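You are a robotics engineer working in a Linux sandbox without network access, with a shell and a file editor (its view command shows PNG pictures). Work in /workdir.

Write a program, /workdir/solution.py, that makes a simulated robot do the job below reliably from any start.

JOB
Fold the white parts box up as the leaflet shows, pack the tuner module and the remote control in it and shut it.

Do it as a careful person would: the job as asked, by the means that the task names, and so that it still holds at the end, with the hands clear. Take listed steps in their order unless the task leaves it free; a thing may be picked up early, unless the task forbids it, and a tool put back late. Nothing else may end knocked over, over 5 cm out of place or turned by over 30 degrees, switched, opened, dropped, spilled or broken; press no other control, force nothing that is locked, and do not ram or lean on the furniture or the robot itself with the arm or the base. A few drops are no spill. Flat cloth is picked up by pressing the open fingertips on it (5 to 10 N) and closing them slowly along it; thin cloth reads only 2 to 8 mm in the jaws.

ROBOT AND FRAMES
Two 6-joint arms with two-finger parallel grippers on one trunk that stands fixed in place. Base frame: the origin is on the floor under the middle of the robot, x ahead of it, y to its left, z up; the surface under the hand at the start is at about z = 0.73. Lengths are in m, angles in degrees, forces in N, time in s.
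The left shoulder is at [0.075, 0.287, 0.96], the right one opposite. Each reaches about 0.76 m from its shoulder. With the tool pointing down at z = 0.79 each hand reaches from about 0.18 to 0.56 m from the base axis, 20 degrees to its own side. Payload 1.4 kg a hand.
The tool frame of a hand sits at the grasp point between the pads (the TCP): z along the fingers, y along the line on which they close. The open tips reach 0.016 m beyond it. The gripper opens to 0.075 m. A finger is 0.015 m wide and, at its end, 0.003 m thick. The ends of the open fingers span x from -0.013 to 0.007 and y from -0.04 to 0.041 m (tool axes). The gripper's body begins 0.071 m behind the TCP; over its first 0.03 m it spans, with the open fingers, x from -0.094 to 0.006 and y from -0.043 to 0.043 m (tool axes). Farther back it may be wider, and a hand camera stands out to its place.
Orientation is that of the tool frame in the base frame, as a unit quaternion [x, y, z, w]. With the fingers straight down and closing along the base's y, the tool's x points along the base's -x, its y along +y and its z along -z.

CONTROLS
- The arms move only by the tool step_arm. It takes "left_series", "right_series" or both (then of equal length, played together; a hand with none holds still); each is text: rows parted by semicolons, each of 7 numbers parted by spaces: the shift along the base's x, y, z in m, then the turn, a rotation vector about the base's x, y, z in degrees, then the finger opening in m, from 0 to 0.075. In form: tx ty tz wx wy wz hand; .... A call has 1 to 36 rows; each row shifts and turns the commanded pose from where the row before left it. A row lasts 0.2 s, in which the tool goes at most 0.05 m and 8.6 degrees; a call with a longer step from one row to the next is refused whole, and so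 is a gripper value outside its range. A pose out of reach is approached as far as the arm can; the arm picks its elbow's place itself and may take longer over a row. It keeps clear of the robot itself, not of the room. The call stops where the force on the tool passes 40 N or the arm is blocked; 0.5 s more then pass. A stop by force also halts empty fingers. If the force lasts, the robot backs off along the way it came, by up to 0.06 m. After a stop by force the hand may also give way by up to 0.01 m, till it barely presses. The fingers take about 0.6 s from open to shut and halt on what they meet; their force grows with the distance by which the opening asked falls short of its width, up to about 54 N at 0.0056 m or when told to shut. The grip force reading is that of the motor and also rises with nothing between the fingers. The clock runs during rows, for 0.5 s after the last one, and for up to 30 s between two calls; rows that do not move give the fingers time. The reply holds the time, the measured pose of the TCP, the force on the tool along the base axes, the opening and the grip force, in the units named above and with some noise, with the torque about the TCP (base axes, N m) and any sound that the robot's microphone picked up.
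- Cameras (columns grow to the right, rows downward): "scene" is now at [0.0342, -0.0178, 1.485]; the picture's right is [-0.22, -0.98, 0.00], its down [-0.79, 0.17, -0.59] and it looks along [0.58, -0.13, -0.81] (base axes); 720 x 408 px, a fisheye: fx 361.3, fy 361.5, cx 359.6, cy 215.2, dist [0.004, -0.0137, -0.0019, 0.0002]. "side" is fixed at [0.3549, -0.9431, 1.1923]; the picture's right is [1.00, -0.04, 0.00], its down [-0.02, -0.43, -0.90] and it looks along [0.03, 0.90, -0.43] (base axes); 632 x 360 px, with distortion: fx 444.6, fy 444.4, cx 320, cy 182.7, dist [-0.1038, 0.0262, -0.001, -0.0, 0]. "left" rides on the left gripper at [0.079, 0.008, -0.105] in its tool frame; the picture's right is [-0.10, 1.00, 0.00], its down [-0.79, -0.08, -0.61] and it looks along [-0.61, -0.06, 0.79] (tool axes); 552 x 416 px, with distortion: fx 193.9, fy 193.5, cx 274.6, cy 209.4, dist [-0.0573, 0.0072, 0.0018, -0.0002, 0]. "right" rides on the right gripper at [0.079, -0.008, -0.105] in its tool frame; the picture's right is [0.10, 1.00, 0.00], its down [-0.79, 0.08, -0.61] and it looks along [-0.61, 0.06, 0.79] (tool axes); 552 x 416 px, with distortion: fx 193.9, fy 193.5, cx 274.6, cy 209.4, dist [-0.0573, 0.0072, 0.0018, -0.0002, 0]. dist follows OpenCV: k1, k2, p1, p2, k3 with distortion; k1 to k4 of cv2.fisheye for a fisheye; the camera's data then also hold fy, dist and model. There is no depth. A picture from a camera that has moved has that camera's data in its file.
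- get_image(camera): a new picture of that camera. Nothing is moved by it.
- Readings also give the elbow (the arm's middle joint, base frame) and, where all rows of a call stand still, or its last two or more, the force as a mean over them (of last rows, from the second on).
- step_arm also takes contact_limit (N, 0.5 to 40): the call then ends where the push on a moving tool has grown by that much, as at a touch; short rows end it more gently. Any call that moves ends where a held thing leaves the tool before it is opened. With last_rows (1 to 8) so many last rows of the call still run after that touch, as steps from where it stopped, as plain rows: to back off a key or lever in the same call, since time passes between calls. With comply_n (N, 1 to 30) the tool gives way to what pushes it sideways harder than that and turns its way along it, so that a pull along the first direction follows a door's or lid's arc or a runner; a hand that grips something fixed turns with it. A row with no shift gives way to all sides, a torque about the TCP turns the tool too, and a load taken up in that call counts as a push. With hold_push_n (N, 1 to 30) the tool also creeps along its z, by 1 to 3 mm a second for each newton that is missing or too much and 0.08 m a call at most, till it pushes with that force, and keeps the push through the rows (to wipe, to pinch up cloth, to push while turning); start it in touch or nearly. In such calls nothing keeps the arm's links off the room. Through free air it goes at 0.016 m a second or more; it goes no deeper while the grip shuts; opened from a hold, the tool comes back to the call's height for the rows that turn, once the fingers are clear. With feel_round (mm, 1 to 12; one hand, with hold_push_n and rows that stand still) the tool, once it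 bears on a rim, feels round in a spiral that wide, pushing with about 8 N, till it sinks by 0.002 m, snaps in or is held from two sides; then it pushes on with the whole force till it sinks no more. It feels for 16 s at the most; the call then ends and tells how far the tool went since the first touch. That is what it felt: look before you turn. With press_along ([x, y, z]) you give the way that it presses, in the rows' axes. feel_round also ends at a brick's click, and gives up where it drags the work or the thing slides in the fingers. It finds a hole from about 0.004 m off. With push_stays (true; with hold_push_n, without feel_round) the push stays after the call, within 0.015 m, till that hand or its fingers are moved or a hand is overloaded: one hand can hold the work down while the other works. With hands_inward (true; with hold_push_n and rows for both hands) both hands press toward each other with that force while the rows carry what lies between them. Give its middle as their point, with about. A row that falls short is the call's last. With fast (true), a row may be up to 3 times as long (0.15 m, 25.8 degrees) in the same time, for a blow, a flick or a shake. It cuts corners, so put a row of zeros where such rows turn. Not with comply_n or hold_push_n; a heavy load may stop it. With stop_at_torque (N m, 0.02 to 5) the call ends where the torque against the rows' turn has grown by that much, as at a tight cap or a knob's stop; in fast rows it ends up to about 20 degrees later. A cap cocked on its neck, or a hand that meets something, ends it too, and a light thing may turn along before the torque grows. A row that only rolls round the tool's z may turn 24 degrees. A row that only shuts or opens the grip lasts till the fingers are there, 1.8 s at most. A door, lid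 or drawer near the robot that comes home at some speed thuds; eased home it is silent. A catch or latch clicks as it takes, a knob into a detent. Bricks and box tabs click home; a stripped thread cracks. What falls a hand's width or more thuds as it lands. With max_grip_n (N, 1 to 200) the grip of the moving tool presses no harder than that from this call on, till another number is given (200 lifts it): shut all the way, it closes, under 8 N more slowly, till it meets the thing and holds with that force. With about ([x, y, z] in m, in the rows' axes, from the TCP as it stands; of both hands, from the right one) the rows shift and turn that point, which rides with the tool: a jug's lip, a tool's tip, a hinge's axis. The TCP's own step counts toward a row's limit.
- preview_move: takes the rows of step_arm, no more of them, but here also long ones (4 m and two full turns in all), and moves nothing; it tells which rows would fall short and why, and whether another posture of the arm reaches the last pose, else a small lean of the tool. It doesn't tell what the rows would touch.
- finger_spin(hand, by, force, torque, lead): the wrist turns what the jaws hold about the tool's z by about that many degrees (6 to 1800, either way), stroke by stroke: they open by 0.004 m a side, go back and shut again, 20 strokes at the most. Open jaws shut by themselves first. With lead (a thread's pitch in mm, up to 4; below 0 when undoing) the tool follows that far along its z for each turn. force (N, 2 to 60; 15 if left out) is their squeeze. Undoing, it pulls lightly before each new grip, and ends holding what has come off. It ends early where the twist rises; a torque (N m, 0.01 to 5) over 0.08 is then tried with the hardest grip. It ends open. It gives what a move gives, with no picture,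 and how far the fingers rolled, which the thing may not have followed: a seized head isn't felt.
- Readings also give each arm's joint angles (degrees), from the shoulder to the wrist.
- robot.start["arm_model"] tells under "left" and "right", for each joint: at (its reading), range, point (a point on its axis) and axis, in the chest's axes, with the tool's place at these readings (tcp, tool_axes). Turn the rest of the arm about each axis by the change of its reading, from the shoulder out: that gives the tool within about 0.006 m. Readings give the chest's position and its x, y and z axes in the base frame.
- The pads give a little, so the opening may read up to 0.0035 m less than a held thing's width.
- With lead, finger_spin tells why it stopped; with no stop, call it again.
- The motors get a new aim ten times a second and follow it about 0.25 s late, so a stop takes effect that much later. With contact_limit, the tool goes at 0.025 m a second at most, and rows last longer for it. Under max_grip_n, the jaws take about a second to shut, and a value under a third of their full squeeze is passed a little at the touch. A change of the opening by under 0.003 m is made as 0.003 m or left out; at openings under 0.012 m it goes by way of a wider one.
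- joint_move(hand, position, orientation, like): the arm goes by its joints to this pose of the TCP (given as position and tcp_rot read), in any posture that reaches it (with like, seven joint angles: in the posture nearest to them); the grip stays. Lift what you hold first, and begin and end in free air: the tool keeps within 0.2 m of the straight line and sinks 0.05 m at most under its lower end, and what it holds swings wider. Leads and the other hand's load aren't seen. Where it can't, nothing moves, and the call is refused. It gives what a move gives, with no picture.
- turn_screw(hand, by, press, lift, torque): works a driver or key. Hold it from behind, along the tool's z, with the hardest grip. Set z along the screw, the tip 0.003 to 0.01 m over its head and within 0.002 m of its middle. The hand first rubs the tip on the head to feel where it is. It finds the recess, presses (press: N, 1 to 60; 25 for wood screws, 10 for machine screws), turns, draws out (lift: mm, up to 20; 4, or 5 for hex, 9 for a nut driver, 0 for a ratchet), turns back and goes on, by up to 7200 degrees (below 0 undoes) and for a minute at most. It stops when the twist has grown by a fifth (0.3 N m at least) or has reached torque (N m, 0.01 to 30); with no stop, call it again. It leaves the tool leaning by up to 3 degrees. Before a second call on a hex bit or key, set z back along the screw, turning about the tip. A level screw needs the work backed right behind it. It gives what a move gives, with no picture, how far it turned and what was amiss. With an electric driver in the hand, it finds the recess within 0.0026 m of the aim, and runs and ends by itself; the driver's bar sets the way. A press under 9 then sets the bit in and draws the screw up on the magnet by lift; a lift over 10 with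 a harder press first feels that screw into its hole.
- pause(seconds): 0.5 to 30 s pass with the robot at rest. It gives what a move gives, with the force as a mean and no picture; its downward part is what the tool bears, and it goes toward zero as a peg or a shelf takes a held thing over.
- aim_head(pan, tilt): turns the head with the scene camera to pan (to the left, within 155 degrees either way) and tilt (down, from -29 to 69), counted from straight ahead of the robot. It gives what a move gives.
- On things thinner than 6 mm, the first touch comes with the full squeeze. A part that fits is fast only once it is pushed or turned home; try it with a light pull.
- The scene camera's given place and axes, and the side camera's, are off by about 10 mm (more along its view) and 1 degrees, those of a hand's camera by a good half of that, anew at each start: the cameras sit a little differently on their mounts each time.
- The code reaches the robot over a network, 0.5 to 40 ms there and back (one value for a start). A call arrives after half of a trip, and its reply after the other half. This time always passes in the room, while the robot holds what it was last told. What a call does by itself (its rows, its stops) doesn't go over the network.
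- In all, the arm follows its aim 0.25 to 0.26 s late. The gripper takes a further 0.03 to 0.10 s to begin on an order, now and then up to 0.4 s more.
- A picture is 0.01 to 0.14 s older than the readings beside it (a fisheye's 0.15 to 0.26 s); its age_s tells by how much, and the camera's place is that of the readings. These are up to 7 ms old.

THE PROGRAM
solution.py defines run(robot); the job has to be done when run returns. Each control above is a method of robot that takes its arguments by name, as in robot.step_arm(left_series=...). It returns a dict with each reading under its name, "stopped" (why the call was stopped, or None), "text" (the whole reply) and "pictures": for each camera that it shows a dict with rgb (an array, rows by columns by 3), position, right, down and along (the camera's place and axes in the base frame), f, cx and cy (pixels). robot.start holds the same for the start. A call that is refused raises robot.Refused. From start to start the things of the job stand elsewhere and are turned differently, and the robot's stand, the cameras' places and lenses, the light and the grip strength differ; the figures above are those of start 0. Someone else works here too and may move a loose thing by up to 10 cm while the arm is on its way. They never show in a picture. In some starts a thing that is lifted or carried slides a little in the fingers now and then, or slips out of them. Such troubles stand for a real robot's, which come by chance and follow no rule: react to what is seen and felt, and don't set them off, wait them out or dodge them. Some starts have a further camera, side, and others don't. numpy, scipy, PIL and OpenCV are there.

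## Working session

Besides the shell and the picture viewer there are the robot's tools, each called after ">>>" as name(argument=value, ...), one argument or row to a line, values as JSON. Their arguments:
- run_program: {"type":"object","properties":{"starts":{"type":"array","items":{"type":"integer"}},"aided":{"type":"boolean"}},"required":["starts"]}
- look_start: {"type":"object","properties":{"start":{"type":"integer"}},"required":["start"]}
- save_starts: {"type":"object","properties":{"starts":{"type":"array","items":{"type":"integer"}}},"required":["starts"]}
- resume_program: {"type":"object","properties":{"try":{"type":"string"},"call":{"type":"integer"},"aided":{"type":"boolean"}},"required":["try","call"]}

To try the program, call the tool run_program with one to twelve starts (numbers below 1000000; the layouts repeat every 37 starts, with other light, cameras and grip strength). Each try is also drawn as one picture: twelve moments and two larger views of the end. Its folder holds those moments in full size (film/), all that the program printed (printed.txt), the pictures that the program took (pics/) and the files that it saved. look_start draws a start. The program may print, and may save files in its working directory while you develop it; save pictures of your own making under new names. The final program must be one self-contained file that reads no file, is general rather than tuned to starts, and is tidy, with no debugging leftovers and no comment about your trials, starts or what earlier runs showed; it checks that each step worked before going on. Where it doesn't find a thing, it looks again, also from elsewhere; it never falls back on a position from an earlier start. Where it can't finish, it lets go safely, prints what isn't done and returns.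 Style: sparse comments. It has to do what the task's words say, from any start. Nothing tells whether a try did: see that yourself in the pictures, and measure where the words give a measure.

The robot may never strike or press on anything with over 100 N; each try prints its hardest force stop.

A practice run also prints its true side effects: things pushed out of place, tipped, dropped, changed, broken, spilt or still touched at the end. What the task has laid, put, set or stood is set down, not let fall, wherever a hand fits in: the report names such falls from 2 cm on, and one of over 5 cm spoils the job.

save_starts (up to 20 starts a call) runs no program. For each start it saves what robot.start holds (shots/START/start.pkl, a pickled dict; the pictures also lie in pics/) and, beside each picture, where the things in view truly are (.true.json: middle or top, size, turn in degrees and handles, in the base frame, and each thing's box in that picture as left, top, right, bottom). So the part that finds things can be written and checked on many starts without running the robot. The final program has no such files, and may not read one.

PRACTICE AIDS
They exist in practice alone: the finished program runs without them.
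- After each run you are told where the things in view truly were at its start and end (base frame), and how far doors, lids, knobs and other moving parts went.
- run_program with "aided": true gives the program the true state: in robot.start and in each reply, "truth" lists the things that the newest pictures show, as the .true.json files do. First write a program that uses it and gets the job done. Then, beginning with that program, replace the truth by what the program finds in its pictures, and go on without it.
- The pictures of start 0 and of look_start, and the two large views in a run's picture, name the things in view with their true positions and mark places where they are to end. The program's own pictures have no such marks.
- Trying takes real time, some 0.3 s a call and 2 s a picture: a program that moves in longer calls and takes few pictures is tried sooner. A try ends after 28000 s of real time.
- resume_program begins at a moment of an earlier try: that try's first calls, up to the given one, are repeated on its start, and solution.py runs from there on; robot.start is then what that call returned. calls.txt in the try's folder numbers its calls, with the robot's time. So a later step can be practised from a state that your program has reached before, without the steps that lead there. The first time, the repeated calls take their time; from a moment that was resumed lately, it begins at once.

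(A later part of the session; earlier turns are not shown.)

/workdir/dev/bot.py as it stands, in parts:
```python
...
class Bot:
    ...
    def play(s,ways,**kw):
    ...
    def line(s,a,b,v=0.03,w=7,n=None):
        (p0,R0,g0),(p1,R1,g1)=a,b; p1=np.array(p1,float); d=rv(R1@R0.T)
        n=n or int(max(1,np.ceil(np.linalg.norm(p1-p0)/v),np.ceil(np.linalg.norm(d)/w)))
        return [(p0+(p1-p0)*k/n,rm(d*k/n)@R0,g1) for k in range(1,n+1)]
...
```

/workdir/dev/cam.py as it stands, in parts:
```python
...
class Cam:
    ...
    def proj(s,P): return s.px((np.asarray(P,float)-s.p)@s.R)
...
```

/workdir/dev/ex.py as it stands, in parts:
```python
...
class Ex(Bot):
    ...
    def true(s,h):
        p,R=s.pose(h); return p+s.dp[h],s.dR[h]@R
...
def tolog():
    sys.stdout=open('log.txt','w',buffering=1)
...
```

```bash
cd /workdir; cat dev/kin.py dev/cam.py dev/bot.py dev/model.py
```

```text
import numpy as np
from scipy.spatial.transform import Rotation as Rot
def Rx(a):
    c,s=np.cos(np.radians(a)),np.sin(np.radians(a)); return np.array([[1,0,0],[0,c,-s],[0,s,c]])
def Ry(a):
    c,s=np.cos(np.radians(a)),np.sin(np.radians(a)); return np.array([[c,0,s],[0,1,0],[-s,0,c]])
def Rz(a):
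    c,s=np.cos(np.radians(a)),np.sin(np.radians(a)); return np.array([[c,-s,0],[s,c,0],[0,0,1]])
DOWN=np.diag([-1.,1,-1])
PAR=np.array([0.06,0.3,0.96,0.02,0.264,0.245,0.06,0.074,0.166,0.044,0.0])
LO=np.array([-148,-88,2,-88,2,-118.]); HI=np.array([173,118,175,88,178,118.])
def fk(h,q,P=PAR,full=False):
    s=1 if h=='right' else -1
    q=[q[0],q[1],q[3],q[4],q[5],q[6]] if len(q)==7 else q
    R=Rz(s*q[0]); p=np.array([P[0],-s*P[1],P[2]])+R@[P[3],0,0]; pts=[p]
    R=R@Ry(q[1]); p=p+R@[0,0,P[4]]; pts.append(p)
    R=R@Ry(q[2]); p=p+R@[-P[6],0,P[5]]; pts.append(p)
    R=R@Ry(q[3]); p=p+R@[0,0,P[7]]; pts.append(p); R5=R
    R=R@Rx(s*(q[4]-90))@Rz(s*q[5]); p=p+R@[P[9],P[10],P[8]]
    return (p,R,pts,R5) if full else (p,R)
def ik(h,p,R,P=PAR):
    s=1 if h=='right' else -1
    c=np.array(p)-R@[P[9],P[10],P[8]]-[P[0],-s*P[1],P[2]]
    yaw=np.degrees(np.arctan2(c[1],c[0])); L=Rz(-yaw)@R
    b=np.degrees(np.arcsin(np.clip(-L[1,2],-1,1))); a=np.degrees(np.arctan2(L[0,2],L[2,2]))%360
    roll=np.degrees(np.arctan2(L[1,0],L[1,1]))
    r=np.hypot(c[0],c[1])-P[3]-P[7]*np.sin(np.radians(a)); z=c[2]-P[7]*np.cos(np.radians(a))
    f=np.hypot(P[5],P[6]); off=np.degrees(np.arctan2(P[6],P[5])); d=np.hypot(r,z)
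    ce=(d*d-P[4]**2-f*f)/(2*P[4]*f)
    if abs(ce)>1: return None
    e=np.arccos(ce); q2=np.degrees(np.arctan2(r,z)-np.arctan2(f*np.sin(e),P[4]+f*ce)); q3=np.degrees(e)+off
    return np.array([s*yaw,q2,q3,a-q2-q3,90+s*b,s*roll])
def margin(h,p,R):
    q=ik(h,p,R)
    if q is None: return -99
    return min((q-LO).min(),(HI-q).min(),q[2]-20)
import numpy as np, cv2
class Cam:
    def __init__(s,pic):
        s.rgb=np.asarray(pic['rgb']) if 'rgb' in pic else None
        s.p=np.array(pic['position'],float)
        M=np.array([pic['right'],pic['down'],pic['along']],float).T
        u,_,v=np.linalg.svd(M); s.R=u@v
        s.fx,s.fy,s.cx,s.cy=pic['f'],pic.get('fy',pic['f']),pic['cx'],pic['cy']
        s.k=np.array(pic.get('dist',[0]*5),float); s.fish=pic.get('model')=='fisheye'
    def px(s,C):
        C=np.asarray(C,float); x,y,z=C[...,0],C[...,1],C[...,2]; k=s.k
        if s.fish:
            r=np.hypot(x,y)+1e-12; t=np.arctan2(r,z); t2=t*t
            d=t*(1+t2*(k[0]+t2*(k[1]+t2*(k[2]+t2*k[3]))))/r; u,v=x*d,y*d
        else:
            z=np.maximum(z,1e-4); x,y=x/z,y/z; r2=np.minimum(x*x+y*y,5.0); d=1+r2*(k[0]+r2*(k[1]+r2*k[4]))
            u=x*d+2*k[2]*x*y+k[3]*(r2+2*x*x); v=y*d+k[2]*(r2+2*y*y)+2*k[3]*x*y
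        return np.stack([s.fx*u+s.cx,s.fy*v+s.cy],-1)
    def proj(s,P): return s.px((np.asarray(P,float)-s.p)@s.R)
    def dirs(s,uv):
        uv=np.asarray(uv,float).reshape(-1,1,2); K=np.array([[s.fx,0,s.cx],[0,s.fy,s.cy],[0,0,1]])
        n=cv2.fisheye.undistortPoints(uv,K,s.k[:4]) if s.fish else cv2.undistortPointsIter(uv,K,s.k,None,None,(3,40,1e-9))
        d=np.c_[n.reshape(-1,2),np.ones(len(uv))]; return d/np.linalg.norm(d,axis=1)[:,None]
    def ray(s,uv): return s.dirs(uv)@s.R.T
    def onz(s,uv,z):
        d=s.ray(uv); return s.p+d*((z-s.p[2])/d[:,2])[:,None]
import numpy as np, pickle, json
from kin import *
from cam import Cam
from scipy.spatial.transform import Rotation as Rot
np.set_printoptions(precision=4,suppress=True,linewidth=200)
H=('left','right')
def rv(R): return Rot.from_matrix(R).as_rotvec(degrees=True)
def rm(w): return Rot.from_rotvec(w,degrees=True).as_matrix()
class Bot:
    def __init__(s,robot):
        s.robot=robot; s.r=robot.start; s.n=0; s.truth=s.r.get('truth')
        if 'left_position' not in s.r: s.r=robot.pause(seconds=0.5)
        s.cmd={h:s.pose(h) for h in H}; s.g={h:min(0.075,max(0,s.r[h+'_grip_width'])) for h in H}
    def pose(s,h): return np.array(s.r[h+'_position']),Rot.from_quat(s.r[h+'_tcp_rot']).as_matrix()
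    def force(s,h): return np.array(s.r[h+'_force'])
    def rows(s,h,way,n):
        p,R=s.cmd[h]; out=[]
        for p1,R1,g in way:
            out.append('%.6f %.6f %.6f %.4f %.4f %.4f %.5f'%(*(p1-p),*rv(R1@R.T),g)); p,R=p1,R1
        return ';'.join(out)
    def play(s,ways,**kw):
        n=max(len(w) for w in ways.values())
        ways={h:list(w)+[w[-1]]*(n-len(w)) for h,w in ways.items()}
        for h,w in ways.items():
            m=min(margin(h,p,R) for p,R,g in w)
            if m<0: print('!! unreachable',h,m,ik(h,*w[-1][:2]))
        for i in range(0,n,36):
            part={h:w[i:i+36] for h,w in ways.items()}
            s.r=s.robot.step_arm(**{h+'_series':s.rows(h,w,n) for h,w in part.items()},**kw)
            s.truth=s.r.get('truth',s.truth)
            extra=[l for l in s.r['text'].split('\n') if not l.startswith(('left_','right_','time','chest','head','left joints','right joints'))]
            if extra: print('   >>',extra)
            bad=s.r['stopped'] or 'out of reach' in s.r['text']
            for h,w in part.items():
                s.cmd[h]=s.pose(h) if bad else (w[-1][0],w[-1][1]); s.g[h]=w[-1][2]
            if bad: return False
        return True
    def line(s,a,b,v=0.03,w=7,n=None):
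        (p0,R0,g0),(p1,R1,g1)=a,b; p1=np.array(p1,float); d=rv(R1@R0.T)
        n=n or int(max(1,np.ceil(np.linalg.norm(p1-p0)/v),np.ceil(np.linalg.norm(d)/w)))
        return [(p0+(p1-p0)*k/n,rm(d*k/n)@R0,g1) for k in range(1,n+1)]
    def now(s,h): return (*s.cmd[h],s.g[h])
    def go(s,h,p=None,R=None,g=None,v=0.03,w=7,n=None,**kw):
        a=s.now(h); b=(a[0] if p is None else p,a[1] if R is None else R,a[2] if g is None else g)
        return s.play({h:s.line(a,b,v,w,n)},**kw)
    def by(s,h,d,**kw): return s.go(h,s.cmd[h][0]+np.array(d),**kw)
    def say(s,h,tag=''):
        p,R=s.pose(h); print(tag,h,'t',s.r['time'],'p',p,'err mm',((p-s.cmd[h][0])*1000).round(1),'deg',rv(R@s.cmd[h][1].T).round(1),'F',s.r[h+'_force'],'g',s.r[h+'_grip_width'],s.r[h+'_grip_force'])
    def pic(s,c,name=None):
        r=s.robot.get_image(camera=c); s.truth=r.get('truth',s.truth); s.n+=1
        pic=r['pictures'][c]
        pickle.dump(dict(pic=pic,cam=c,r={k:v for k,v in s.r.items() if k not in('pictures','truth')},truth=s.truth),open('p_%s.pkl'%(name or '%02d_%s'%(s.n,c)),'wb'))
        return Cam(pic)
    def angles(s):
        return {t['name'][16:]:t['now'] for t in s.truth if 'now' in t}
    def box(s):
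        t=[t for t in s.truth if t['name']=='white parts box']
        return (t[0]['centre'],t[0]['yaw'],t[0]['tilt']) if t else None
import numpy as np
from kin import *
from scipy.spatial.transform import Rotation as Rot
T=0.003
G=dict(side=154.7,sidey=70.0,ear0=99.2,ear1=152.8,eary=128.4,chx=142.6,chy=108.0,inx0=94.0,inx1=91.1,iny=193.0,tab=195.7,tab0=37.0,tab1=68.0,
       lidx=92.0,w0=134.3,wx=142.1,wy0=190.9,wy1=236.4,wy2=256.4,wa=140.1,wb=148.8,wc=167.2,fx0=87.6,fx1=75.6,fy=312.2,sl0=35.0,sl1=70.0,sly0=68.8,sly1=65.0,wall=96.5)
def panels(g=G):
    def sym(p): return p+[(-x,y) for x,y in p[::-1]]
    P={}
    def add(n,par,piv,ax,poly):
        p=np.array(poly,float)/1000
        if np.sum(p[:,0]*np.roll(p[:,1],-1)-p[:,1]*np.roll(p[:,0],-1))<0: p=p[::-1]
        P[n]=(par,np.array([*piv,T*500])/1000,np.array([*ax,0.]),np.c_[p,np.full(len(p),T/2)])
    add('base',None,(0,0),(1,0),sym([(96.5,-71.5),(96.5,71.5)]))
    add('front',"base",(0,-71.5),(-1,0),sym([(g['wall'],-129.6),(g['wall'],-71.5)]))
    add('top','front',(0,-129.6),(-1,0),sym([(g['inx0'],-136.4),(g['inx0'],-129.6)]))
    add('inner','top',(0,-136.4),(-1,0),sym([(g['tab0'],-g['iny']),(g['tab0'],-g['tab']),(g['tab1'],-g['tab']),(g['tab1'],-g['iny']),(g['inx1'],-g['iny']),(g['inx0'],-136.4)]))
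    add('back','base',(0,71.5),(1,0),sym([(g['wall'],71.5),(g['wall'],129.7)]))
    add('lid','back',(0,129.7),(1,0),sym([(g['lidx'],129.7),(g['lidx'],262.6)]))
    add('flap','lid',(0,262.6),(1,0),sym([(g['fx0'],262.6),(g['fx1'],g['fy'])]))
    for s,n in((1,'R'),(-1,'L')):
        m=lambda p:[(s*x,y) for x,y in p]
        add('side'+n,'base',(s*96.5,0),(0,-s),m([(96.5,-68.3),(g['side'],-68.3),(g['side'],68.3),(96.5,68.3)]))
        for t,e in((-1,'fear'),(1,'bear')):
            add(e+n,'side'+n,(s*126,t*68.3),(t,0),m([(g['ear0'],t*68.3),(g['ear1'],t*68.3),(g['ear1'],t*g['chy']),(g['chx'],t*g['eary']),(g['ear0'],t*g['eary'])]))
        add('wing'+n,'lid',(s*92,196),(0,-s),m([(92,g['w0']),(106,g['wa']),(116.4,g['wb']),(130,g['wc']),(g['wx'],g['wy0']),(g['wx'],g['wy1']),(92,g['wy2'])]))
    return P
PANELS=panels()
def frames(ang,P=PANELS):
    F={}
    for n,(par,piv,ax,poly) in P.items():
        if par is None: F[n]=(np.eye(3),np.zeros(3)); continue
        R=Rot.from_rotvec(ax*np.radians(ang.get(n,0.0))).as_matrix(); Rp,tp=F[par]
        F[n]=(Rp@R,Rp@(piv-R@piv)+tp)
    return F
NAMES={'front wall':'front','wall top':'top','inner wall':'inner','back wall':'back','lid':'lid','lid flap':'flap','right side':'sideR','left side':'sideL','right front ear':'fearR','left front ear':'fearL','right back ear':'bearR','left back ear':'bearL','right lid wing':'wingR','left lid wing':'wingL'}
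def inside(poly,q):
    a=poly[:,None,:2]; b=np.roll(poly,-1,0)[:,None,:2]; x,y=q[None,:,0],q[None,:,1]
    c=((a[...,1]>y)!=(b[...,1]>y))&(x<(b[...,0]-a[...,0])*(y-a[...,1])/(b[...,1]-a[...,1]+1e-15)+a[...,0])
    return c.sum(0)%2==1
def outline(P,step=0.005):
    """points on the free edges: flat position, outward normal, panel"""
    out=[]
    for n,(par,piv,ax,poly) in P.items():
        for i,(a,b) in enumerate(zip(poly,np.roll(poly,-1,0))):
            L=np.linalg.norm(b-a); k=int(round(np.linalg.norm(PANELS[n][3][(i+1)%len(poly)]-PANELS[n][3][i])/step))
            if k<1: continue
            t=(np.arange(k)+0.5)/k; d=(b-a)/L
            for u in t: out.append((a+(b-a)*u,np.array([d[1],-d[0],0]),n))
    return out
```

```bash
cd /workdir; cat dev/flatfit.py dev/mount.py dev/ex.py; cat tools/log.sh tools/sheet.py
```

```text
from bot import *
from model import *
import cv2
from scipy.ndimage import map_coordinates
def samples(P):
    o=outline(P); return np.array([a for a,b,c in o]),np.array([b for a,b,c in o])
p0,n0=samples(PANELS)
FREE=~np.any([inside(v[3],p0+n0*0.007) for v in PANELS.values()],0)
def feat(rgb):
    f=cv2.GaussianBlur(rgb.astype(np.float32),(0,0),0.7)
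    return f
def sil(p,n,eye):
    q=p.copy(); q[:,2]=np.where(((eye-p)*n).sum(1)>0,0,T); return q
def measure(c,f,p,n,rng):
    """c: camera in the box frame"""
    q=sil(p,n,c.p); u=c.proj(q); t=c.proj(q+np.cross([0,0,1],n)*1e-3)-u; o=c.proj(q+n*1e-3)-u
    t/=np.linalg.norm(t,axis=1)[:,None]+1e-9; m=np.c_[t[:,1],-t[:,0]]; m*=np.sign((m*o).sum(1))[:,None]
    s=np.arange(-rng-3,rng+3.01,0.5); xy=u[:,None]+m[:,None]*s[None,:,None]
    h,w=f.shape[:2]; ok=(xy[...,0].min(1)>0)&(xy[...,0].max(1)<w-1)&(xy[...,1].min(1)>0)&(xy[...,1].max(1)<h-1)&((q-c.p)@c.R[:,2]>0.02)
    V=np.stack([map_coordinates(f[...,k],[xy[...,1],xy[...,0]],order=1) for k in range(3)],-1)
    chroma=(V[...,0]-V[...,2])/(V[...,0]+V[...,2]+10); B=V[...,2]
    gB=(B[:,:-2]-B[:,2:])[:,5:-5]
    a=np.stack([V[:,:-12],V[:,12:]]); ch=np.stack([chroma[:,:-12],chroma[:,12:]])
    good=(ch[1]-ch[0]>0.08)&(a[0,...,2]>a[1,...,2]*1.2)
    sc=np.where(good,gB,0); i=sc.argmax(1); r=np.arange(len(p)); ok&=(sc[r,i]>2)&(i>0)&(i<sc.shape[1]-1); i=np.clip(i,1,sc.shape[1]-2)
    y0,y1,y2=gB[r,i-1],gB[r,i],gB[r,i+1]; off=0.28+s[6:-6][i]+0.5*np.clip(0.5*(y0-y2)/np.minimum(y0-2*y1+y2,-1e-6),-1,1)
    return ok,u+m*off[:,None],m
import copy
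def moved(c,x):
    d=copy.copy(c); d.p=c.p+x[:3]; d.R=rm(x[3:6])@c.R
    if len(x)>6: d.fx=c.fx*(1+x[6]); d.fy=c.fy*(1+x[6])
    return d
from scipy.optimize import least_squares
def fit(c,rngs=(25,18,12,8,5,3,2,2),focal=False):
    f=feat(c.rgb); p,n=p0[FREE],n0[FREE]; x=np.zeros(7 if focal else 6); c0=c
    for rng in rngs:
        ok,tgt,m=measure(c,f,p,n,rng); q=sil(p,n,c.p)[ok]
        sg=np.array([.02]*3+[4]*3+[0.03])[:len(x)]
        res=lambda x:np.r_[((moved(c0,x).proj(q)-tgt[ok])*m[ok]).sum(1),x/sg*0.5]
        r=least_squares(res,x,loss='cauchy',f_scale=max(0.4,rng/5),x_scale=sg); x=r.x; c=moved(c0,x)
    e=r.fun[:-len(x)]
    return c,x,ok,tgt,m,e
def tobox(c,cen,yaw):
    d=copy.copy(c); d.p=(c.p-[cen[0],cen[1],0.73])@Rz(yaw); d.R=Rz(yaw).T@c.R; return d
from flatfit import *
FP={'xa': 6.15, 'za': 14.46, 't0': 2.74, 't1': 7.48, 'z1': -12.32, 't2': 18.78, 'z2': -42.0, 'xe': -6.12, 'xf': -34.49, 'zf': -20.0, 'x2': 7.14, 'y0': 0.0, 'yf': 0.78}
def finger(g,F=FP):
    P,Q=[],[]
    for s in(1,-1):
        y=g*500+F['y0']
        k=np.array([[F['x2'],y+F['t2'],F['z2']],[F['xa'],y+F['t1'],F['z1']],[F['xa'],y+F['t0'],F['za']],[F['xa'],y,F['za']],[F['xe'],y,F['za']],[F['xf'],y+F['yf'],F['zf']]])*[1,s,1]/1000
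        for a,b,ts in zip(k,k[1:],(np.linspace(0.1,.9,12),np.linspace(.15,.85,10),[.5,.5,.5],[.35,.5,.65],np.linspace(.1,.9,12))):
            for t in ts: P.append(a+(b-a)*t); Q.append(s*(b-a))
    return np.array(P),np.array(Q)
def normals(c,P,Q):
    u=c.proj(P); t=c.proj(P+Q*0.01)-u; t/=np.linalg.norm(t,axis=1)[:,None]; return u,np.c_[-t[:,1],t[:,0]]
def nominal(pic,h):
    c=Cam(pic); s=1 if h=='left' else -1
    c.p=np.array([0.0794,s*0.0078,-0.1049]); M=np.array([[-0.0975*s,0.9952,0.0],[-0.787,-0.077*s,-0.6121],[-0.6092,-0.0598*s,0.7908]]).T
    u,_,v=np.linalg.svd(M); c.R=u@v; return c
def fedges(c,I,P,Q,rng):
    u,m=normals(c,P,Q); s=np.arange(-rng-1,rng+1.01,0.5); xy=u[:,None]+m[:,None]*s[None,:,None]
    V=map_coordinates(I,[xy[...,1],xy[...,0]],order=1,mode='nearest'); g=V[:,2:]-V[:,:-2]
    i=np.clip(g.argmax(1),1,g.shape[1]-2); r=np.arange(len(P)); y0,y1,y2=g[r,i-1],g[r,i],g[r,i+1]
    off=s[1:-1][i]+0.5*np.clip(0.5*(y0-y2)/np.minimum(y0-2*y1+y2,-1e-6),-1,1)
    return y1>6,u+m*off[:,None],m
SG=np.array([.006]*3+[0.55]*3)
def mountfit(pic,h,g,F=FP):
    c0=nominal(pic,h); I=cv2.GaussianBlur(c0.rgb.astype(np.float32).mean(2),(0,0),0.7); L=np.log(cv2.GaussianBlur(I,(0,0),1.2)+5)
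    P,Q=finger(g,F); u,m=normals(c0,P,Q)
    D=np.stack(np.meshgrid(np.arange(-18,18.1,1.5),np.arange(-18,18.1,1.5),np.arange(-27,27.1,3)),-1).reshape(-1,3)/1000
    U=c0.px(((P-c0.p)@c0.R)[None]-D[:,None]); f=lambda U:map_coordinates(L,[U[...,1],U[...,0]],order=1,mode='nearest')
    sc=np.clip(f(U+2.5*m)-f(U-2.5*m),-0.3,0.6).mean(1); x=np.r_[c0.R@D[sc.argmax()],0,0,0]
    for rng in(3,2,2):
        ok,tgt,m=fedges(moved(c0,x),I,P,Q,rng)
        r=least_squares(lambda x:np.r_[((moved(c0,x).proj(P[ok])-tgt[ok])*m[ok]).sum(1),x/SG*0.5],x,loss='cauchy',f_scale=0.5,x_scale=SG); x=r.x
    return moved(c0,x),x,ok,tgt,m,r.fun[:-6],c0
from mount import *
import os
class Ex(Bot):
    def __init__(s,robot,state=None):
        super().__init__(robot); s.mount={}; s.dp={h:np.zeros(3) for h in H}; s.dR={h:np.eye(3) for h in H}; s.ang={}
        if state: s.__dict__.update(pickle.load(open(state,'rb')))
        else:
            for h in H:
                c=mountfit(robot.start['pictures'][h],h,0.075)[0]; s.mount[h]=(c.p,c.R)
            s.cen,s.yaw=np.array([*s.box()[0][:2],0.73]),s.box()[1]
    def save(s,name='state'): pickle.dump({k:getattr(s,k) for k in('mount','dp','dR','cen','yaw','cmd','g','ang')},open(name+'.pkl','wb'))
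    def W(s,x,y,z=0): return s.cen+Rz(s.yaw)@np.array([x,y,z])/1000
    def true(s,h):
        p,R=s.pose(h); return p+s.dp[h],s.dR[h]@R
    def fix(s,h):
        c=s.pic(h); p,R=s.true(h); mp,mR=s.mount[h]; c.p=p+R@mp; c.R=R@mR
        c1,x,ok,tgt,m,e=fit(tobox(c,s.cen,s.yaw))
        Rt=Rz(s.yaw)@c1.R@mR.T; pt=s.cen+Rz(s.yaw)@c1.p-Rt@mp; p,R=s.pose(h)
        s.dp[h]=pt-p; s.dR[h]=Rt@R.T
        print('fix',h,(np.abs(e)<0.7).sum(),'dp',(s.dp[h]*1000).round(1),'dR',rv(s.dR[h]).round(1),'q',s.r[h+'_joint angles'])
    def to(s,h,p,R,tip=(0,0,0),settle=1,**kw):
        Rc=s.dR[h].T@R; pc=np.array(p)-R@tip-s.dp[h]
        ok=s.go(h,pc,Rc,**kw)
        for k in range(settle):
            p1,R1=s.pose(h); ok=s.go(h,s.cmd[h][0]+pc-p1,Rc@R1.T@s.cmd[h][1])
        return ok
    def tip(s,h,tip):
        p,R=s.true(h); return ((p+R@tip-s.cen)@Rz(s.yaw)*1000).round(1)
    def show(s,h,tip,tag=''):
        s.ang.update({k:v for k,v in s.angles().items()})
        print(tag,h,'tip',s.tip(h,tip),'lag',((s.cmd[h][0]-s.pose(h)[0])*1000).round(1),'F',s.r[h+'_force'],'g',s.r[h+'_grip_width'],s.r[h+'_grip_force'],{NAMES[k]:v for k,v in s.angles().items() if abs(v)>0.5},np.r_[(np.array(s.box()[0])-s.cen)*1000,s.box()[1]-s.yaw,s.box()[2]].round() if s.box() else '')
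import builtins,sys
def tolog():
    sys.stdout=open('log.txt','w',buffering=1)
def turn(s,h,w,about,**kw):
    p,R=s.cmd[h]; n=int(np.ceil(np.linalg.norm(w)/4)); c=p+R@about
    way=[(c+rm(np.array(w)*k/n)@(p-c),rm(np.array(w)*k/n)@R,s.g[h]) for k in range(1,n+1)]
    return s.play({h:way},**kw)
Ex.turn=turn
def sync(s):
    s.cen,s.yaw=np.array([*s.box()[0][:2],0.73]),s.box()[1]
Ex.sync=sync
#!/bin/bash
d=$(ls -d /workdir/runs/* | tail -1); echo $d; cat $d/log.txt | cut -c1-${1:-220}
import sys,cv2,numpy as np,glob,os
# usage: sheet.py cols scale files...
cols=int(sys.argv[1]); sc=float(sys.argv[2]); ims=[]
for f in sys.argv[3:]:
    im=cv2.imread(f); im=cv2.resize(im,None,fx=sc,fy=sc,interpolation=cv2.INTER_CUBIC if sc>1 else cv2.INTER_AREA)
    cv2.putText(im,os.path.basename(f)[:-4],(5,18),0,0.55,(0,0,255),2); ims.append(im)
h=max(i.shape[0] for i in ims); w=max(i.shape[1] for i in ims)
ims=[np.pad(i,((0,h-i.shape[0]),(0,w-i.shape[1]),(0,0))) for i in ims]
while len(ims)%cols: ims.append(ims[0]*0)
cv2.imwrite('/workdir/view/m.png',np.vstack([np.hstack(ims[i:i+cols]) for i in range(0,len(ims),cols)]))
```

```bash
cd /workdir; ls start0/pics shots/0 shots/0/pics view; python tools/sheet.py 2 1 start0/pics/000_scene.png start0/pics/000_side.png start0/pics/000_left.png start0/pics/000_right.png; cat shots/0/pics/*scene*.true.json | head -c 5000
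```

```text
shots/0:
pics
start.pkl

shots/0/pics:
000_left.json
000_left.png
000_left.true.json
000_right.json
000_right.png
000_right.true.json
000_scene.json
000_scene.png
000_scene.true.json
000_side.json
000_side.png
000_side.true.json

start0/pics:
000_left.json
000_left.png
000_right.json
000_right.png
000_scene.json
000_scene.png
000_side.json
000_side.png

view:
S.pkl
a.png
b.png
m.png
{"time_s": 0.0, "things": [{"name": "white parts box", "centre": [0.469, -0.008, 0.731], "size": [0.193, 0.143, 0.003], "yaw": 152.0, "tilt": 0, "foot_top_z": [0.73, 0.733], "box": [285, 225, 355, 307]}, {"name": "tuner module", "centre": [0.459, 0.279, 0.738], "size": [0.042, 0.084, 0.017], "yaw": -118.0, "tilt": 0, "foot_top_z": [0.73, 0.747]}, {"name": "white parts box inside", "top": [0.468, -0.009, 0.733], "size": [0.166, 0.106], "yaw": 152.0}, {"name": "remote control", "centre": [0.363, -0.421, 0.738], "size": [0.042, 0.12, 0.016], "yaw": -89.0, "tilt": 0, "foot_top_z": [0.73, 0.746], "box": [473, 241, 510, 288]}, {"name": "white parts box lid", "centre": [0.378, -0.182, 0.731], "moves": "turns", "axis": [-0.89, 0.46, 0.0], "pivot": [0.409, -0.123, 0.731], "now": 0.0, "shut_open": [90.0, 0.0], "box": [360, 244, 431, 326]}, {"name": "white parts box lid flap", "centre": [0.336, -0.262, 0.731], "handles": [[0.328, -0.278, 0.731]], "moves": "turns", "axis": [-0.89, 0.46, 0.0], "pivot": [0.347, -0.24, 0.731], "now": -0.0, "shut_open": [90.0, 0.0], "box": [419, 256, 451, 324]}, {"name": "white parts box right lid wing", "centre": [0.275, -0.132, 0.731], "handles": [[0.251, -0.135, 0.731]], "moves": "turns", "axis": [0.46, 0.89, 0.0], "pivot": [0.296, -0.139, 0.731], "now": 0.0, "shut_open": [90.0, 0.0], "box": [363, 312, 416, 345]}, {"name": "white parts box back wall", "centre":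 [0.422, -0.097, 0.731], "moves": "turns", "axis": [-0.89, 0.46, 0.0], "pivot": [0.436, -0.071, 0.731], "now": -0.0, "shut_open": [90.0, 0.0], "box": [332, 238, 379, 314]}, {"name": "white parts box left lid wing", "centre": [0.477, -0.237, 0.731], "handles": [[0.488, -0.259, 0.731]], "moves": "turns", "axis": [-0.46, -0.89, 0.0], "pivot": [0.459, -0.224, 0.731], "now": 0.0, "shut_open": [90.0, 0.0], "box": [380, 231, 428, 254]}, {"name": "white parts box right back ear", "centre": [0.312, -0.036, 0.731], "handles": [[0.306, -0.058, 0.731]], "moves": "turns", "axis": [-0.89, 0.46, 0.0], "pivot": [0.325, -0.01, 0.731], "now": 0.0, "shut_open": [90.0, 0.0], "box": [325, 308, 358, 335]}, {"name": "white parts box left back ear", "centre": [0.535, -0.152, 0.731], "handles": [[0.514, -0.167, 0.731]], "moves": "turns", "axis": [-0.89, 0.46, 0.0], "pivot": [0.549, -0.127, 0.731], "now": 0.0, "shut_open": [90.0, 0.0], "box": [355, 218, 382, 241]}, {"name": "white parts box right side", "centre": [0.357, 0.05, 0.731], "moves": "turns", "axis": [0.46, 0.89, 0.0], "pivot": [0.383, 0.037, 0.731], "now": -0.0, "shut_open": [90.0, 0.0], "box": [266, 296, 333, 332]}, {"name": "white parts box right front ear", "centre": [0.403, 0.137, 0.731], "handles": [[0.417, 0.155, 0.731]], "moves": "turns", "axis": [0.89, -0.46, 0.0], "pivot": [0.388, 0.111, 0.731], "now": -0.0, "shut_open": [90.0, 0.0], "box": [244, 289, 275, 314]}, {"name": "white parts box left side", "centre": [0.58, -0.066, 0.731], "moves": "turns", "axis": [-0.46, -0.89, 0.0], "pivot": [0.554, -0.052, 0.731], "now": 0.0, "shut_open": [90.0, 0.0], "box": [302, 209, 360, 236]}, {"name": "white parts box front wall", "centre": [0.515, 0.082, 0.731], "moves": "turns", "axis": [0.89, -0.46, 0.0], "pivot": [0.502, 0.056, 0.731], "now":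 -0.0, "shut_open": [90.0, 0.0], "box": [257, 220, 301, 294]}, {"name": "white parts box wall top", "centre": [0.53, 0.11, 0.731], "moves": "turns", "axis": [0.89, -0.46, 0.0], "pivot": [0.529, 0.107, 0.731], "now": -0.0, "shut_open": [90.0, 0.0]}]}
```

View /workdir/view/m.png

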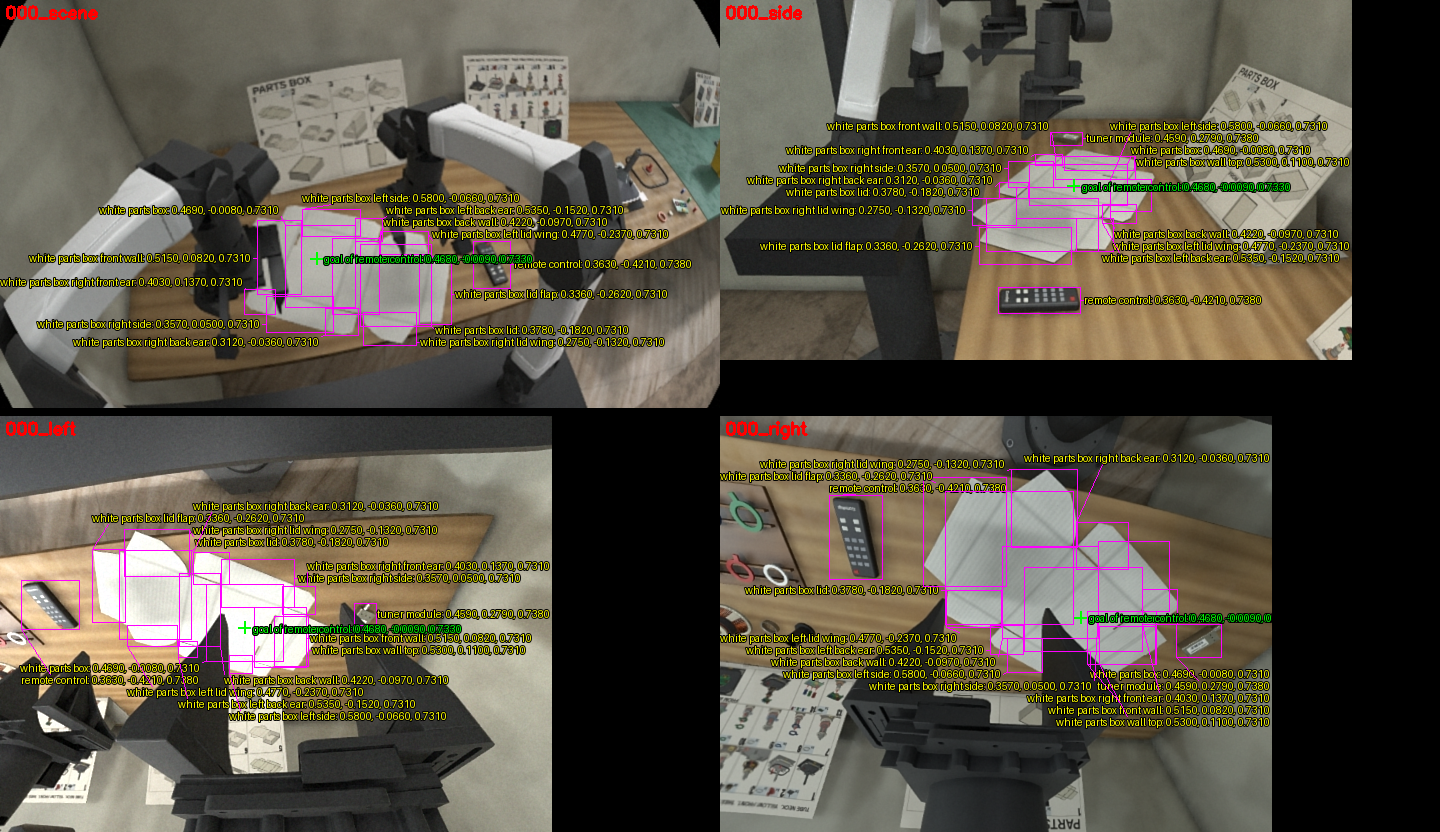

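```bash
cd /workdir; ls runs/*/ | head -80; python - <<'E'
import json,glob
for s in range(37):
    t={}
    for f in glob.glob(f'shots/{s}/pics/*.true.json'):
        for x in json.load(open(f))['things']: t[x['name']]=x
    b=t['white parts box']; print(s,b['centre'][:2],b['yaw'],end=' | ')
E
```

```text
runs/003_start3/:
calls.txt
film
film.png
pics
printed.txt
solution.py

runs/004_start3/:
calls.txt
film
film.png
p_01_left.pkl
p_02_left.pkl
p_03_left.pkl
p_04_left.pkl
p_05_left.pkl
p_06_left.pkl
p_07_left.pkl
p_08_left.pkl
p_09_left.pkl
p_10_left.pkl
p_11_left.pkl
p_12_left.pkl
p_13_left.pkl
p_14_left.pkl
p_15_side.pkl
p_16_right.pkl
p_17_left.pkl
p_18_side.pkl
p_19_right.pkl
p_20_left.pkl
p_21_side.pkl
p_22_right.pkl
p_23_left.pkl
pics
printed.txt
solution.py

runs/005_start21/:
calls.txt
film
film.png
p_01_left.pkl
p_02_side.pkl
p_03_scene.pkl
p_04_left.pkl
p_05_left.pkl
p_06_side.pkl
p_07_scene.pkl
p_08_left.pkl
p_09_side.pkl
p_10_scene.pkl
p_11_left.pkl
p_12_left.pkl
p_13_side.pkl
p_14_scene.pkl
p_15_left.pkl
p_16_side.pkl
p_17_scene.pkl
pics
printed.txt
solution.py

runs/006_start21/:
calls.txt
film
film.png
p_01_right.pkl
p_02_right.pkl
p_03_right.pkl
p_04_left.pkl
p_05_left.pkl
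p_06_left.pkl
p_07_left.pkl
p_08_side.pkl
p_09_left.pkl
p_10_side.pkl
pics
printed.txt
0 [0.469, -0.008] 152.0 | 1 [0.414, 0.189] 145.0 | 2 [0.371, 0.095] 134.0 | 3 [0.401, 0.124] 177.0 | 4 [0.436, 0.011] -7.0 | 5 [0.44, 0.106] 165.0 | 6 [0.509, 0.204] 153.0 | 7 [0.389, 0.016] 176.0 | 8 [0.449, -0.049] -135.0 | 9 [0.521, 0.099] 152.0 | 10 [0.457, 0.035] 146.0 | 11 [0.432, 0.116] -175.0 | 12 [0.331, 0.153] -146.0 | 13 [0.508, 0.072] 163.0 | 14 [0.457, -0.013] -8.0 | 15 [0.521, 0.059] 168.0 | 16 [0.481, -0.044] 176.0 | 17 [0.412, 0.085] 162.0 | 18 [0.503, 0.069] -166.0 | 19 [0.483, 0.033] 141.0 | 20 [0.504, -0.022] -164.0 | 21 [0.43, -0.006] 179.0 | 22 [0.343, 0.121] -169.0 | 23 [0.325, -0.008] -18.0 | 24 [0.39, 0.037] -160.0 | 25 [0.319, 0.01] 10.0 | 26 [0.421, 0.024] 170.0 | 27 [0.388, -0.074] 3.0 | 28 [0.423, 0.064] -4.0 | 29 [0.483, 0.095] 162.0 | 30 [0.496, 0.124] -172.0 | 31 [0.36, 0.183] -3.0 | 32 [0.513, 0.131] 157.0 | 33 [0.352, 0.002] 3.0 | 34 [0.309, 0.012] -26.0 | 35 [0.495, -0.036] 12.0 | 36 [0.32, 0.038] 26.0 | 
```

```bash
cd /workdir; ls runs/005_start21/pics runs/007_start21/pics; python - <<'E'
import pickle,cv2,numpy as np,glob
ims=[]
for f in ['runs/005_start21/p_02_side.pkl','runs/005_start21/p_13_side.pkl','runs/006_start21/p_08_side.pkl','runs/004_start3/p_18_side.pkl']:
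    d=pickle.load(open(f,'rb')); ims.append(d['pic']['rgb'][...,::-1])
cv2.imwrite('view/m.png',np.vstack([np.hstack(ims[:2]),np.hstack(ims[2:])]))
E
```

```text
runs/005_start21/pics:
000_left.json
000_left.png
000_right.json
000_right.png
000_scene.json
000_scene.png
000_side.json
000_side.png
007_left.json
007_left.png
008_side.json
008_side.png
009_scene.json
009_scene.png
011_left.json
011_left.png
014_left.json
014_left.png
015_side.json
015_side.png
016_scene.json
016_scene.png
018_left.json
018_left.png
019_side.json
019_side.png
020_scene.json
020_scene.png
022_left.json
022_left.png
025_left.json
025_left.png
026_side.json
026_side.png
027_scene.json
027_scene.png
029_left.json
029_left.png
030_side.json
030_side.png
031_scene.json
031_scene.png

runs/007_start21/pics:
000_left.json
000_left.png
000_right.json
000_right.png
000_scene.json
000_scene.png
000_side.json
000_side.png
006_right.json
006_right.png
009_right.json
009_right.png
017_side.json
017_side.png
018_right.json
018_right.png
023_side.json
023_side.png
024_right.json
024_right.png
028_side.json
028_side.png
029_right.json
029_right.png
036_side.json
036_side.png
037_right.json
037_right.png
```

View /workdir/view/m.png

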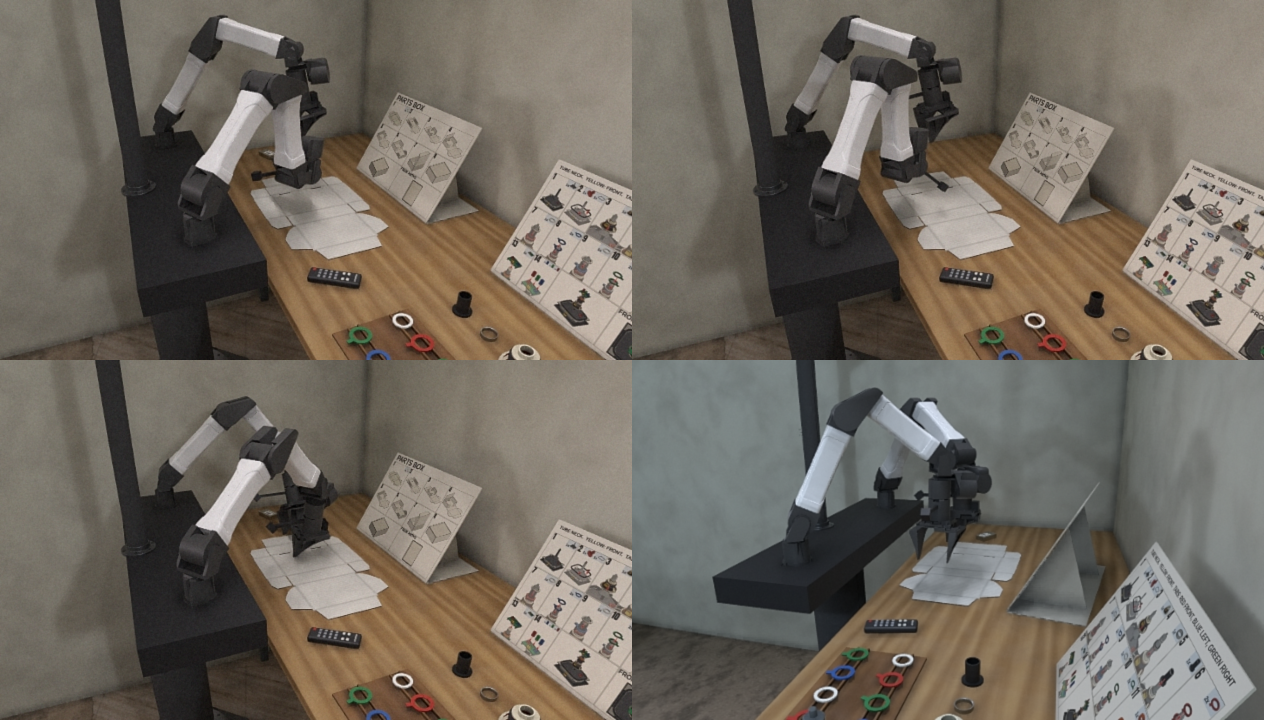

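```bash
cd /workdir; cat >> dev/ex.py <<'E'
def ori(cam,lean=0,tilt=0):
    """camera side toward azimuth cam; the hand's top leans toward azimuth lean by tilt"""
    return rm(Rz(lean)@[0,tilt,0])@Rz(cam+180)@DOWN
def both(s,**kw):
    o={k:kw.pop(k) for k in list(kw) if k not in H}; v=o.pop('v',0.03); w=o.pop('w',7)
    n=max(len(s.line(s.now(h),t,v,w)) for h,t in kw.items())
    return s.play({h:s.line(s.now(h),t,n=n) for h,t in kw.items()},**o)
Ex.both=both
E
cat > solution.py <<'E'
import sys; sys.path.insert(0,'/workdir/dev')
from ex import *
def run(robot):
    tolog(); b=Ex(robot)
    b.go('right',[0.38,-0.2,0.86],ori(180),g=0.0)
    b.go('left',[0.38,0.1,0.93],ori(90,90,35)@np.eye(3))
    b.go('left',[0.38,0.1,0.93],ori(200,90,35)@np.eye(3))
    for k,(R,g) in enumerate(((ori(180),0.0),(ori(90+30),0.075),(ori(270),0.075))):
        b.go('right',None,R,g=g); b.pic('side')
E
python - <<'E'
import sys; sys.path.insert(0,'/workdir/dev')
from ex import *
for cam in (90,120,150,180,210,240,270,300): print(cam,ik('right',[0.38,-0.4,0.86],ori(cam)).round(),ik('left',[0.38,0.1,0.86],ori(cam)).round())
for s in range(37):
    d=pickle.load(open(f'shots/{s}/start.pkl','rb')); print(s,np.round(d['pictures']['side']['position'],2),end=' ')
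E
```

```text
90 [-24.  23. 106.  52.  90.  66.] [ 37.  33.  90.  57.  90. -53.]
120 [-22.  26. 100.  54.  90.  38.] [ 35.  36.  85.  59.  90. -25.]
150 [-19.  28.  97.  55.  90.  11.] [32. 37. 83. 60. 90.  2.]
180 [-15.  28.  98.  54.  90. -15.] [29. 36. 85. 59. 90. 29.]
210 [-12.  26. 101.  53.  90. -42.] [26. 32. 90. 57. 90. 56.]
240 [-10.  22. 107.  52.  90. -70.] [25. 28. 97. 55. 90. 85.]
270 [ -10.   17.  113.   50.   90. -100.] [ 26.  24. 104.  52.  90. 116.]
300 [ -12.   13.  118.   49.   90. -132.] [ 29.  20. 109.  51.  90. 149.]
0 [ 0.35 -0.94  1.19] 1 [-0.03 -0.64  1.09] 2 [ 0.24 -0.82  1.05] 3 [ 0.65 -1.19  1.22] 4 [ 0.16 -0.71  1.21] 5 [-0.38 -0.83  1.35] 6 [-0.15 -1.07  1.35] 7 [-0.1  -0.81  1.04] 8 [ 0.02 -1.28  1.2 ] 9 [ 0.29 -0.78  1.23] 10 [-0.26 -1.11  1.37] 11 [ 0.08 -0.87  1.09] 12 [ 0.12 -0.84  1.09] 13 [ 0.22 -0.86  1.04] 14 [-0.04 -0.84  1.04] 15 [-0.52 -1.22  1.33] 16 [ 0.31 -0.89  1.24] 17 [-0.2  -1.05  1.3 ] 18 [-0.07 -0.77  1.17] 19 [ 0.23 -0.82  1.17] 20 [ 0.53 -0.92  1.18] 21 [-0.04 -1.13  1.36] 22 [ 0.1  -0.91  1.04] 23 [ 0.69 -1.22  1.22] 24 [-0.1  -0.72  1.11] 25 [ 0.64 -1.2   1.12] 26 [ 0.18 -0.86  1.09] 27 [ 0.58 -0.89  1.18] 28 [ 0.43 -0.9   1.05] 29 [ 0.04 -0.75  1.24] 30 [ 0.02 -0.79  1.25] 31 [ 0.23 -0.67  1.04] 32 [ 0.12 -1.18  1.18] 33 [ 0.08 -0.89  1.1 ] 34 [ 0.48 -0.86  1.11] 35 [-0.06 -1.19  1.26] 36 [ 0.14 -0.72  1.13] 
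```

```bash
cd /workdir; cat > solution.py <<'E'
import sys; sys.path.insert(0,'/workdir/dev')
from ex import *
def run(robot):
    tolog(); b=Ex(robot)
    b.go('left',[0.3,0.45,1.0])
    for k,(R,g) in enumerate(((ori(190),0.0),(ori(100),0.075),(ori(100),0.0),(ori(275),0.075))):
        b.go('right',[0.40,-0.15,0.79],R,g=g,n=None); b.go('right',n=3); b.pic('side')
E
```

```text
(no output)
```

>>> run_program(
  starts=[31],
  aided=true,
)

```text
start 31: the program ran to its end; ended at 19 s after 13 calls; force stops 0; side effects: none; picture: runs/009_start31/film.png
truly, at the start (base frame, m): white parts box middle [0.36, 0.183, 0.731], turned -3.0 degrees; tuner module middle [0.36, 0.568, 0.738], turned 130.0 degrees; white parts box inside top [0.36, 0.185, 0.733], turned -3.0 degrees; remote control middle [0.3, -0.132, 0.738], turned 57.0 degrees; white parts box lid middle [0.372, 0.379, 0.731], turned to -0.0 degrees (shut 90.0, open 0.0); white parts box left front ear middle [0.229, 0.093, 0.731], turned to -0.0 degrees (shut 90.0, open 0.0); white parts box inner wall middle [0.35, 0.019, 0.731], turned to -0.0 degrees (shut 90.0, open 0.0); white parts box wall top middle [0.352, 0.05, 0.731], turned to -0.0 degrees (shut 90.0, open 0.0); white parts box left lid wing middle [0.259, 0.389, 0.731], turned to 0.0 degrees (shut 90.0, open 0.0); white parts box front wall middle [0.354, 0.083, 0.731], turned to -0.0 degrees (shut 90.0, open 0.0); white parts box back wall middle [0.366, 0.284, 0.731], turned to -0.0 degrees (shut 90.0, open 0.0); white parts box left back ear middle [0.241, 0.288, 0.731], turned to 0.0 degrees (shut 90.0, open 0.0); white parts box lid flap middle [0.377, 0.47, 0.731], turned to -0.0 degrees (shut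 90.0, open 0.0); white parts box left side middle [0.235, 0.191, 0.731], turned to 0.0 degrees (shut 90.0, open 0.0); white parts box right lid wing middle [0.486, 0.376, 0.731], turned to 0.0 degrees (shut 90.0, open 0.0); white parts box right back ear middle [0.491, 0.273, 0.731], turned to 0.0 degrees (shut 90.0, open 0.0)
truly, at the end (base frame, m): white parts box middle [0.36, 0.183, 0.731], turned -3.0 degrees; tuner module middle [0.36, 0.568, 0.738], turned 130.0 degrees; white parts box inside top [0.36, 0.185, 0.733], turned -3.0 degrees; remote control middle [0.3, -0.132, 0.738], turned 57.0 degrees; white parts box inner wall middle [0.35, 0.019, 0.731], turned to -0.0 degrees (shut 90.0, open 0.0); white parts box wall top middle [0.352, 0.05, 0.731], turned to -0.0 degrees (shut 90.0, open 0.0); spacer ring middle [0.388, -0.385, 0.745], turned -90.0 degrees; white parts box front wall middle [0.354, 0.083, 0.731], turned to -0.0 degrees (shut 90.0, open 0.0); green magnet ring middle [0.288, -0.386, 0.745], turned -78.0 degrees; white parts box right front ear middle [0.48, 0.078, 0.731], turned to -0.0 degrees (shut 90.0, open 0.0); magnet carrier middle [0.528, -0.4, 0.751], turned -90.0 degrees; white parts box left lid wing middle [0.259, 0.389, 0.731], turned to 0.0 degrees (shut 90.0, open 0.0); white parts box lid flap middle [0.377, 0.47, 0.731], turned to -0.0 degrees (shut 90.0, open 0.0); white parts box lid middle [0.372, 0.379, 0.731], turned to -0.0 degrees (shut 90.0, open 0.0); white parts box left front ear middle [0.229, 0.093, 0.731], turned to -0.0 degrees (shut 90.0, open 0.0); white parts box left back ear middle [0.241, 0.288, 0.731], turned to 0.0 degrees (shut 90.0, open 0.0)
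truly, parts that move: white parts box lid turns from 90 (shut) to 0 (open) degrees: -0 at the start, -0 to -0 on the way, -0 at the end; white parts box left front ear turns from 90 (shut) to 0 (open) degrees: -0 at the start, -0 to -0 on the way, -0 at the end; white parts box inner wall turns from 90 (shut) to 0 (open) degrees: -0 at the start, -0 to -0 on the way, -0 at the end; white parts box wall top turns from 90 (shut) to 0 (open) degrees: -0 at the start, -0 to -0 on the way, -0 at the end; white parts box left lid wing turns from 90 (shut) to 0 (open) degrees: 0 at the start, 0 to 0 on the way, 0 at the end; white parts box front wall turns from 90 (shut) to 0 (open) degrees: -0 at the start, -0 to -0 on the way, -0 at the end; white parts box back wall turns from 90 (shut) to 0 (open) degrees: -0 at the start, -0 to -0 on the way, -0 at the end; white parts box left back ear turns from 90 (shut) to 0 (open) degrees: 0 at the start, 0 to 0 on the way, 0 at the end
```

```bash
cd /workdir; python - <<'E'
import sys; sys.path.insert(0,'/workdir/dev')
from ex import *
out=[]
for k,ax in((1,0),(2,1),(3,1),(4,1)):
    d=pickle.load(open(f'runs/009_start31/p_0{k}_side.pkl','rb')); c=Cam(d['pic']); p=np.array(d['r']['right_position']); R=Rot.from_quat(d['r']['right_tcp_rot']).as_matrix()
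    u,z=np.meshgrid(np.arange(-130,130,0.7),np.arange(-330,40,0.7)); P=np.zeros(u.shape+(3,)); P[...,ax]=u/1000; P[...,2]=z/1000
    if ax==1: P[...,0]=-0.03
    uv=c.proj(p+P@R.T).astype(np.float32); im=cv2.remap(c.rgb[...,::-1],uv[...,0],uv[...,1],cv2.INTER_CUBIC); im=(255*(im/255.)**0.6).astype(np.uint8).copy()
    for t in range(-100,101,50): x=int((t+130)/0.7); cv2.line(im,(x,0),(x,600),(0,0,255),1); cv2.putText(im,str(t),(x,12),0,0.4,(0,0,255))
    for t in range(-300,1,50): y=int((t+330)/0.7); cv2.line(im,(0,y),(600,y),(0,0,255),1); cv2.putText(im,str(t),(0,y),0,0.4,(0,0,255))
    out.append(im)
cv2.imwrite('view/m.png',np.hstack(out))
E
```

```text
(no output)
```

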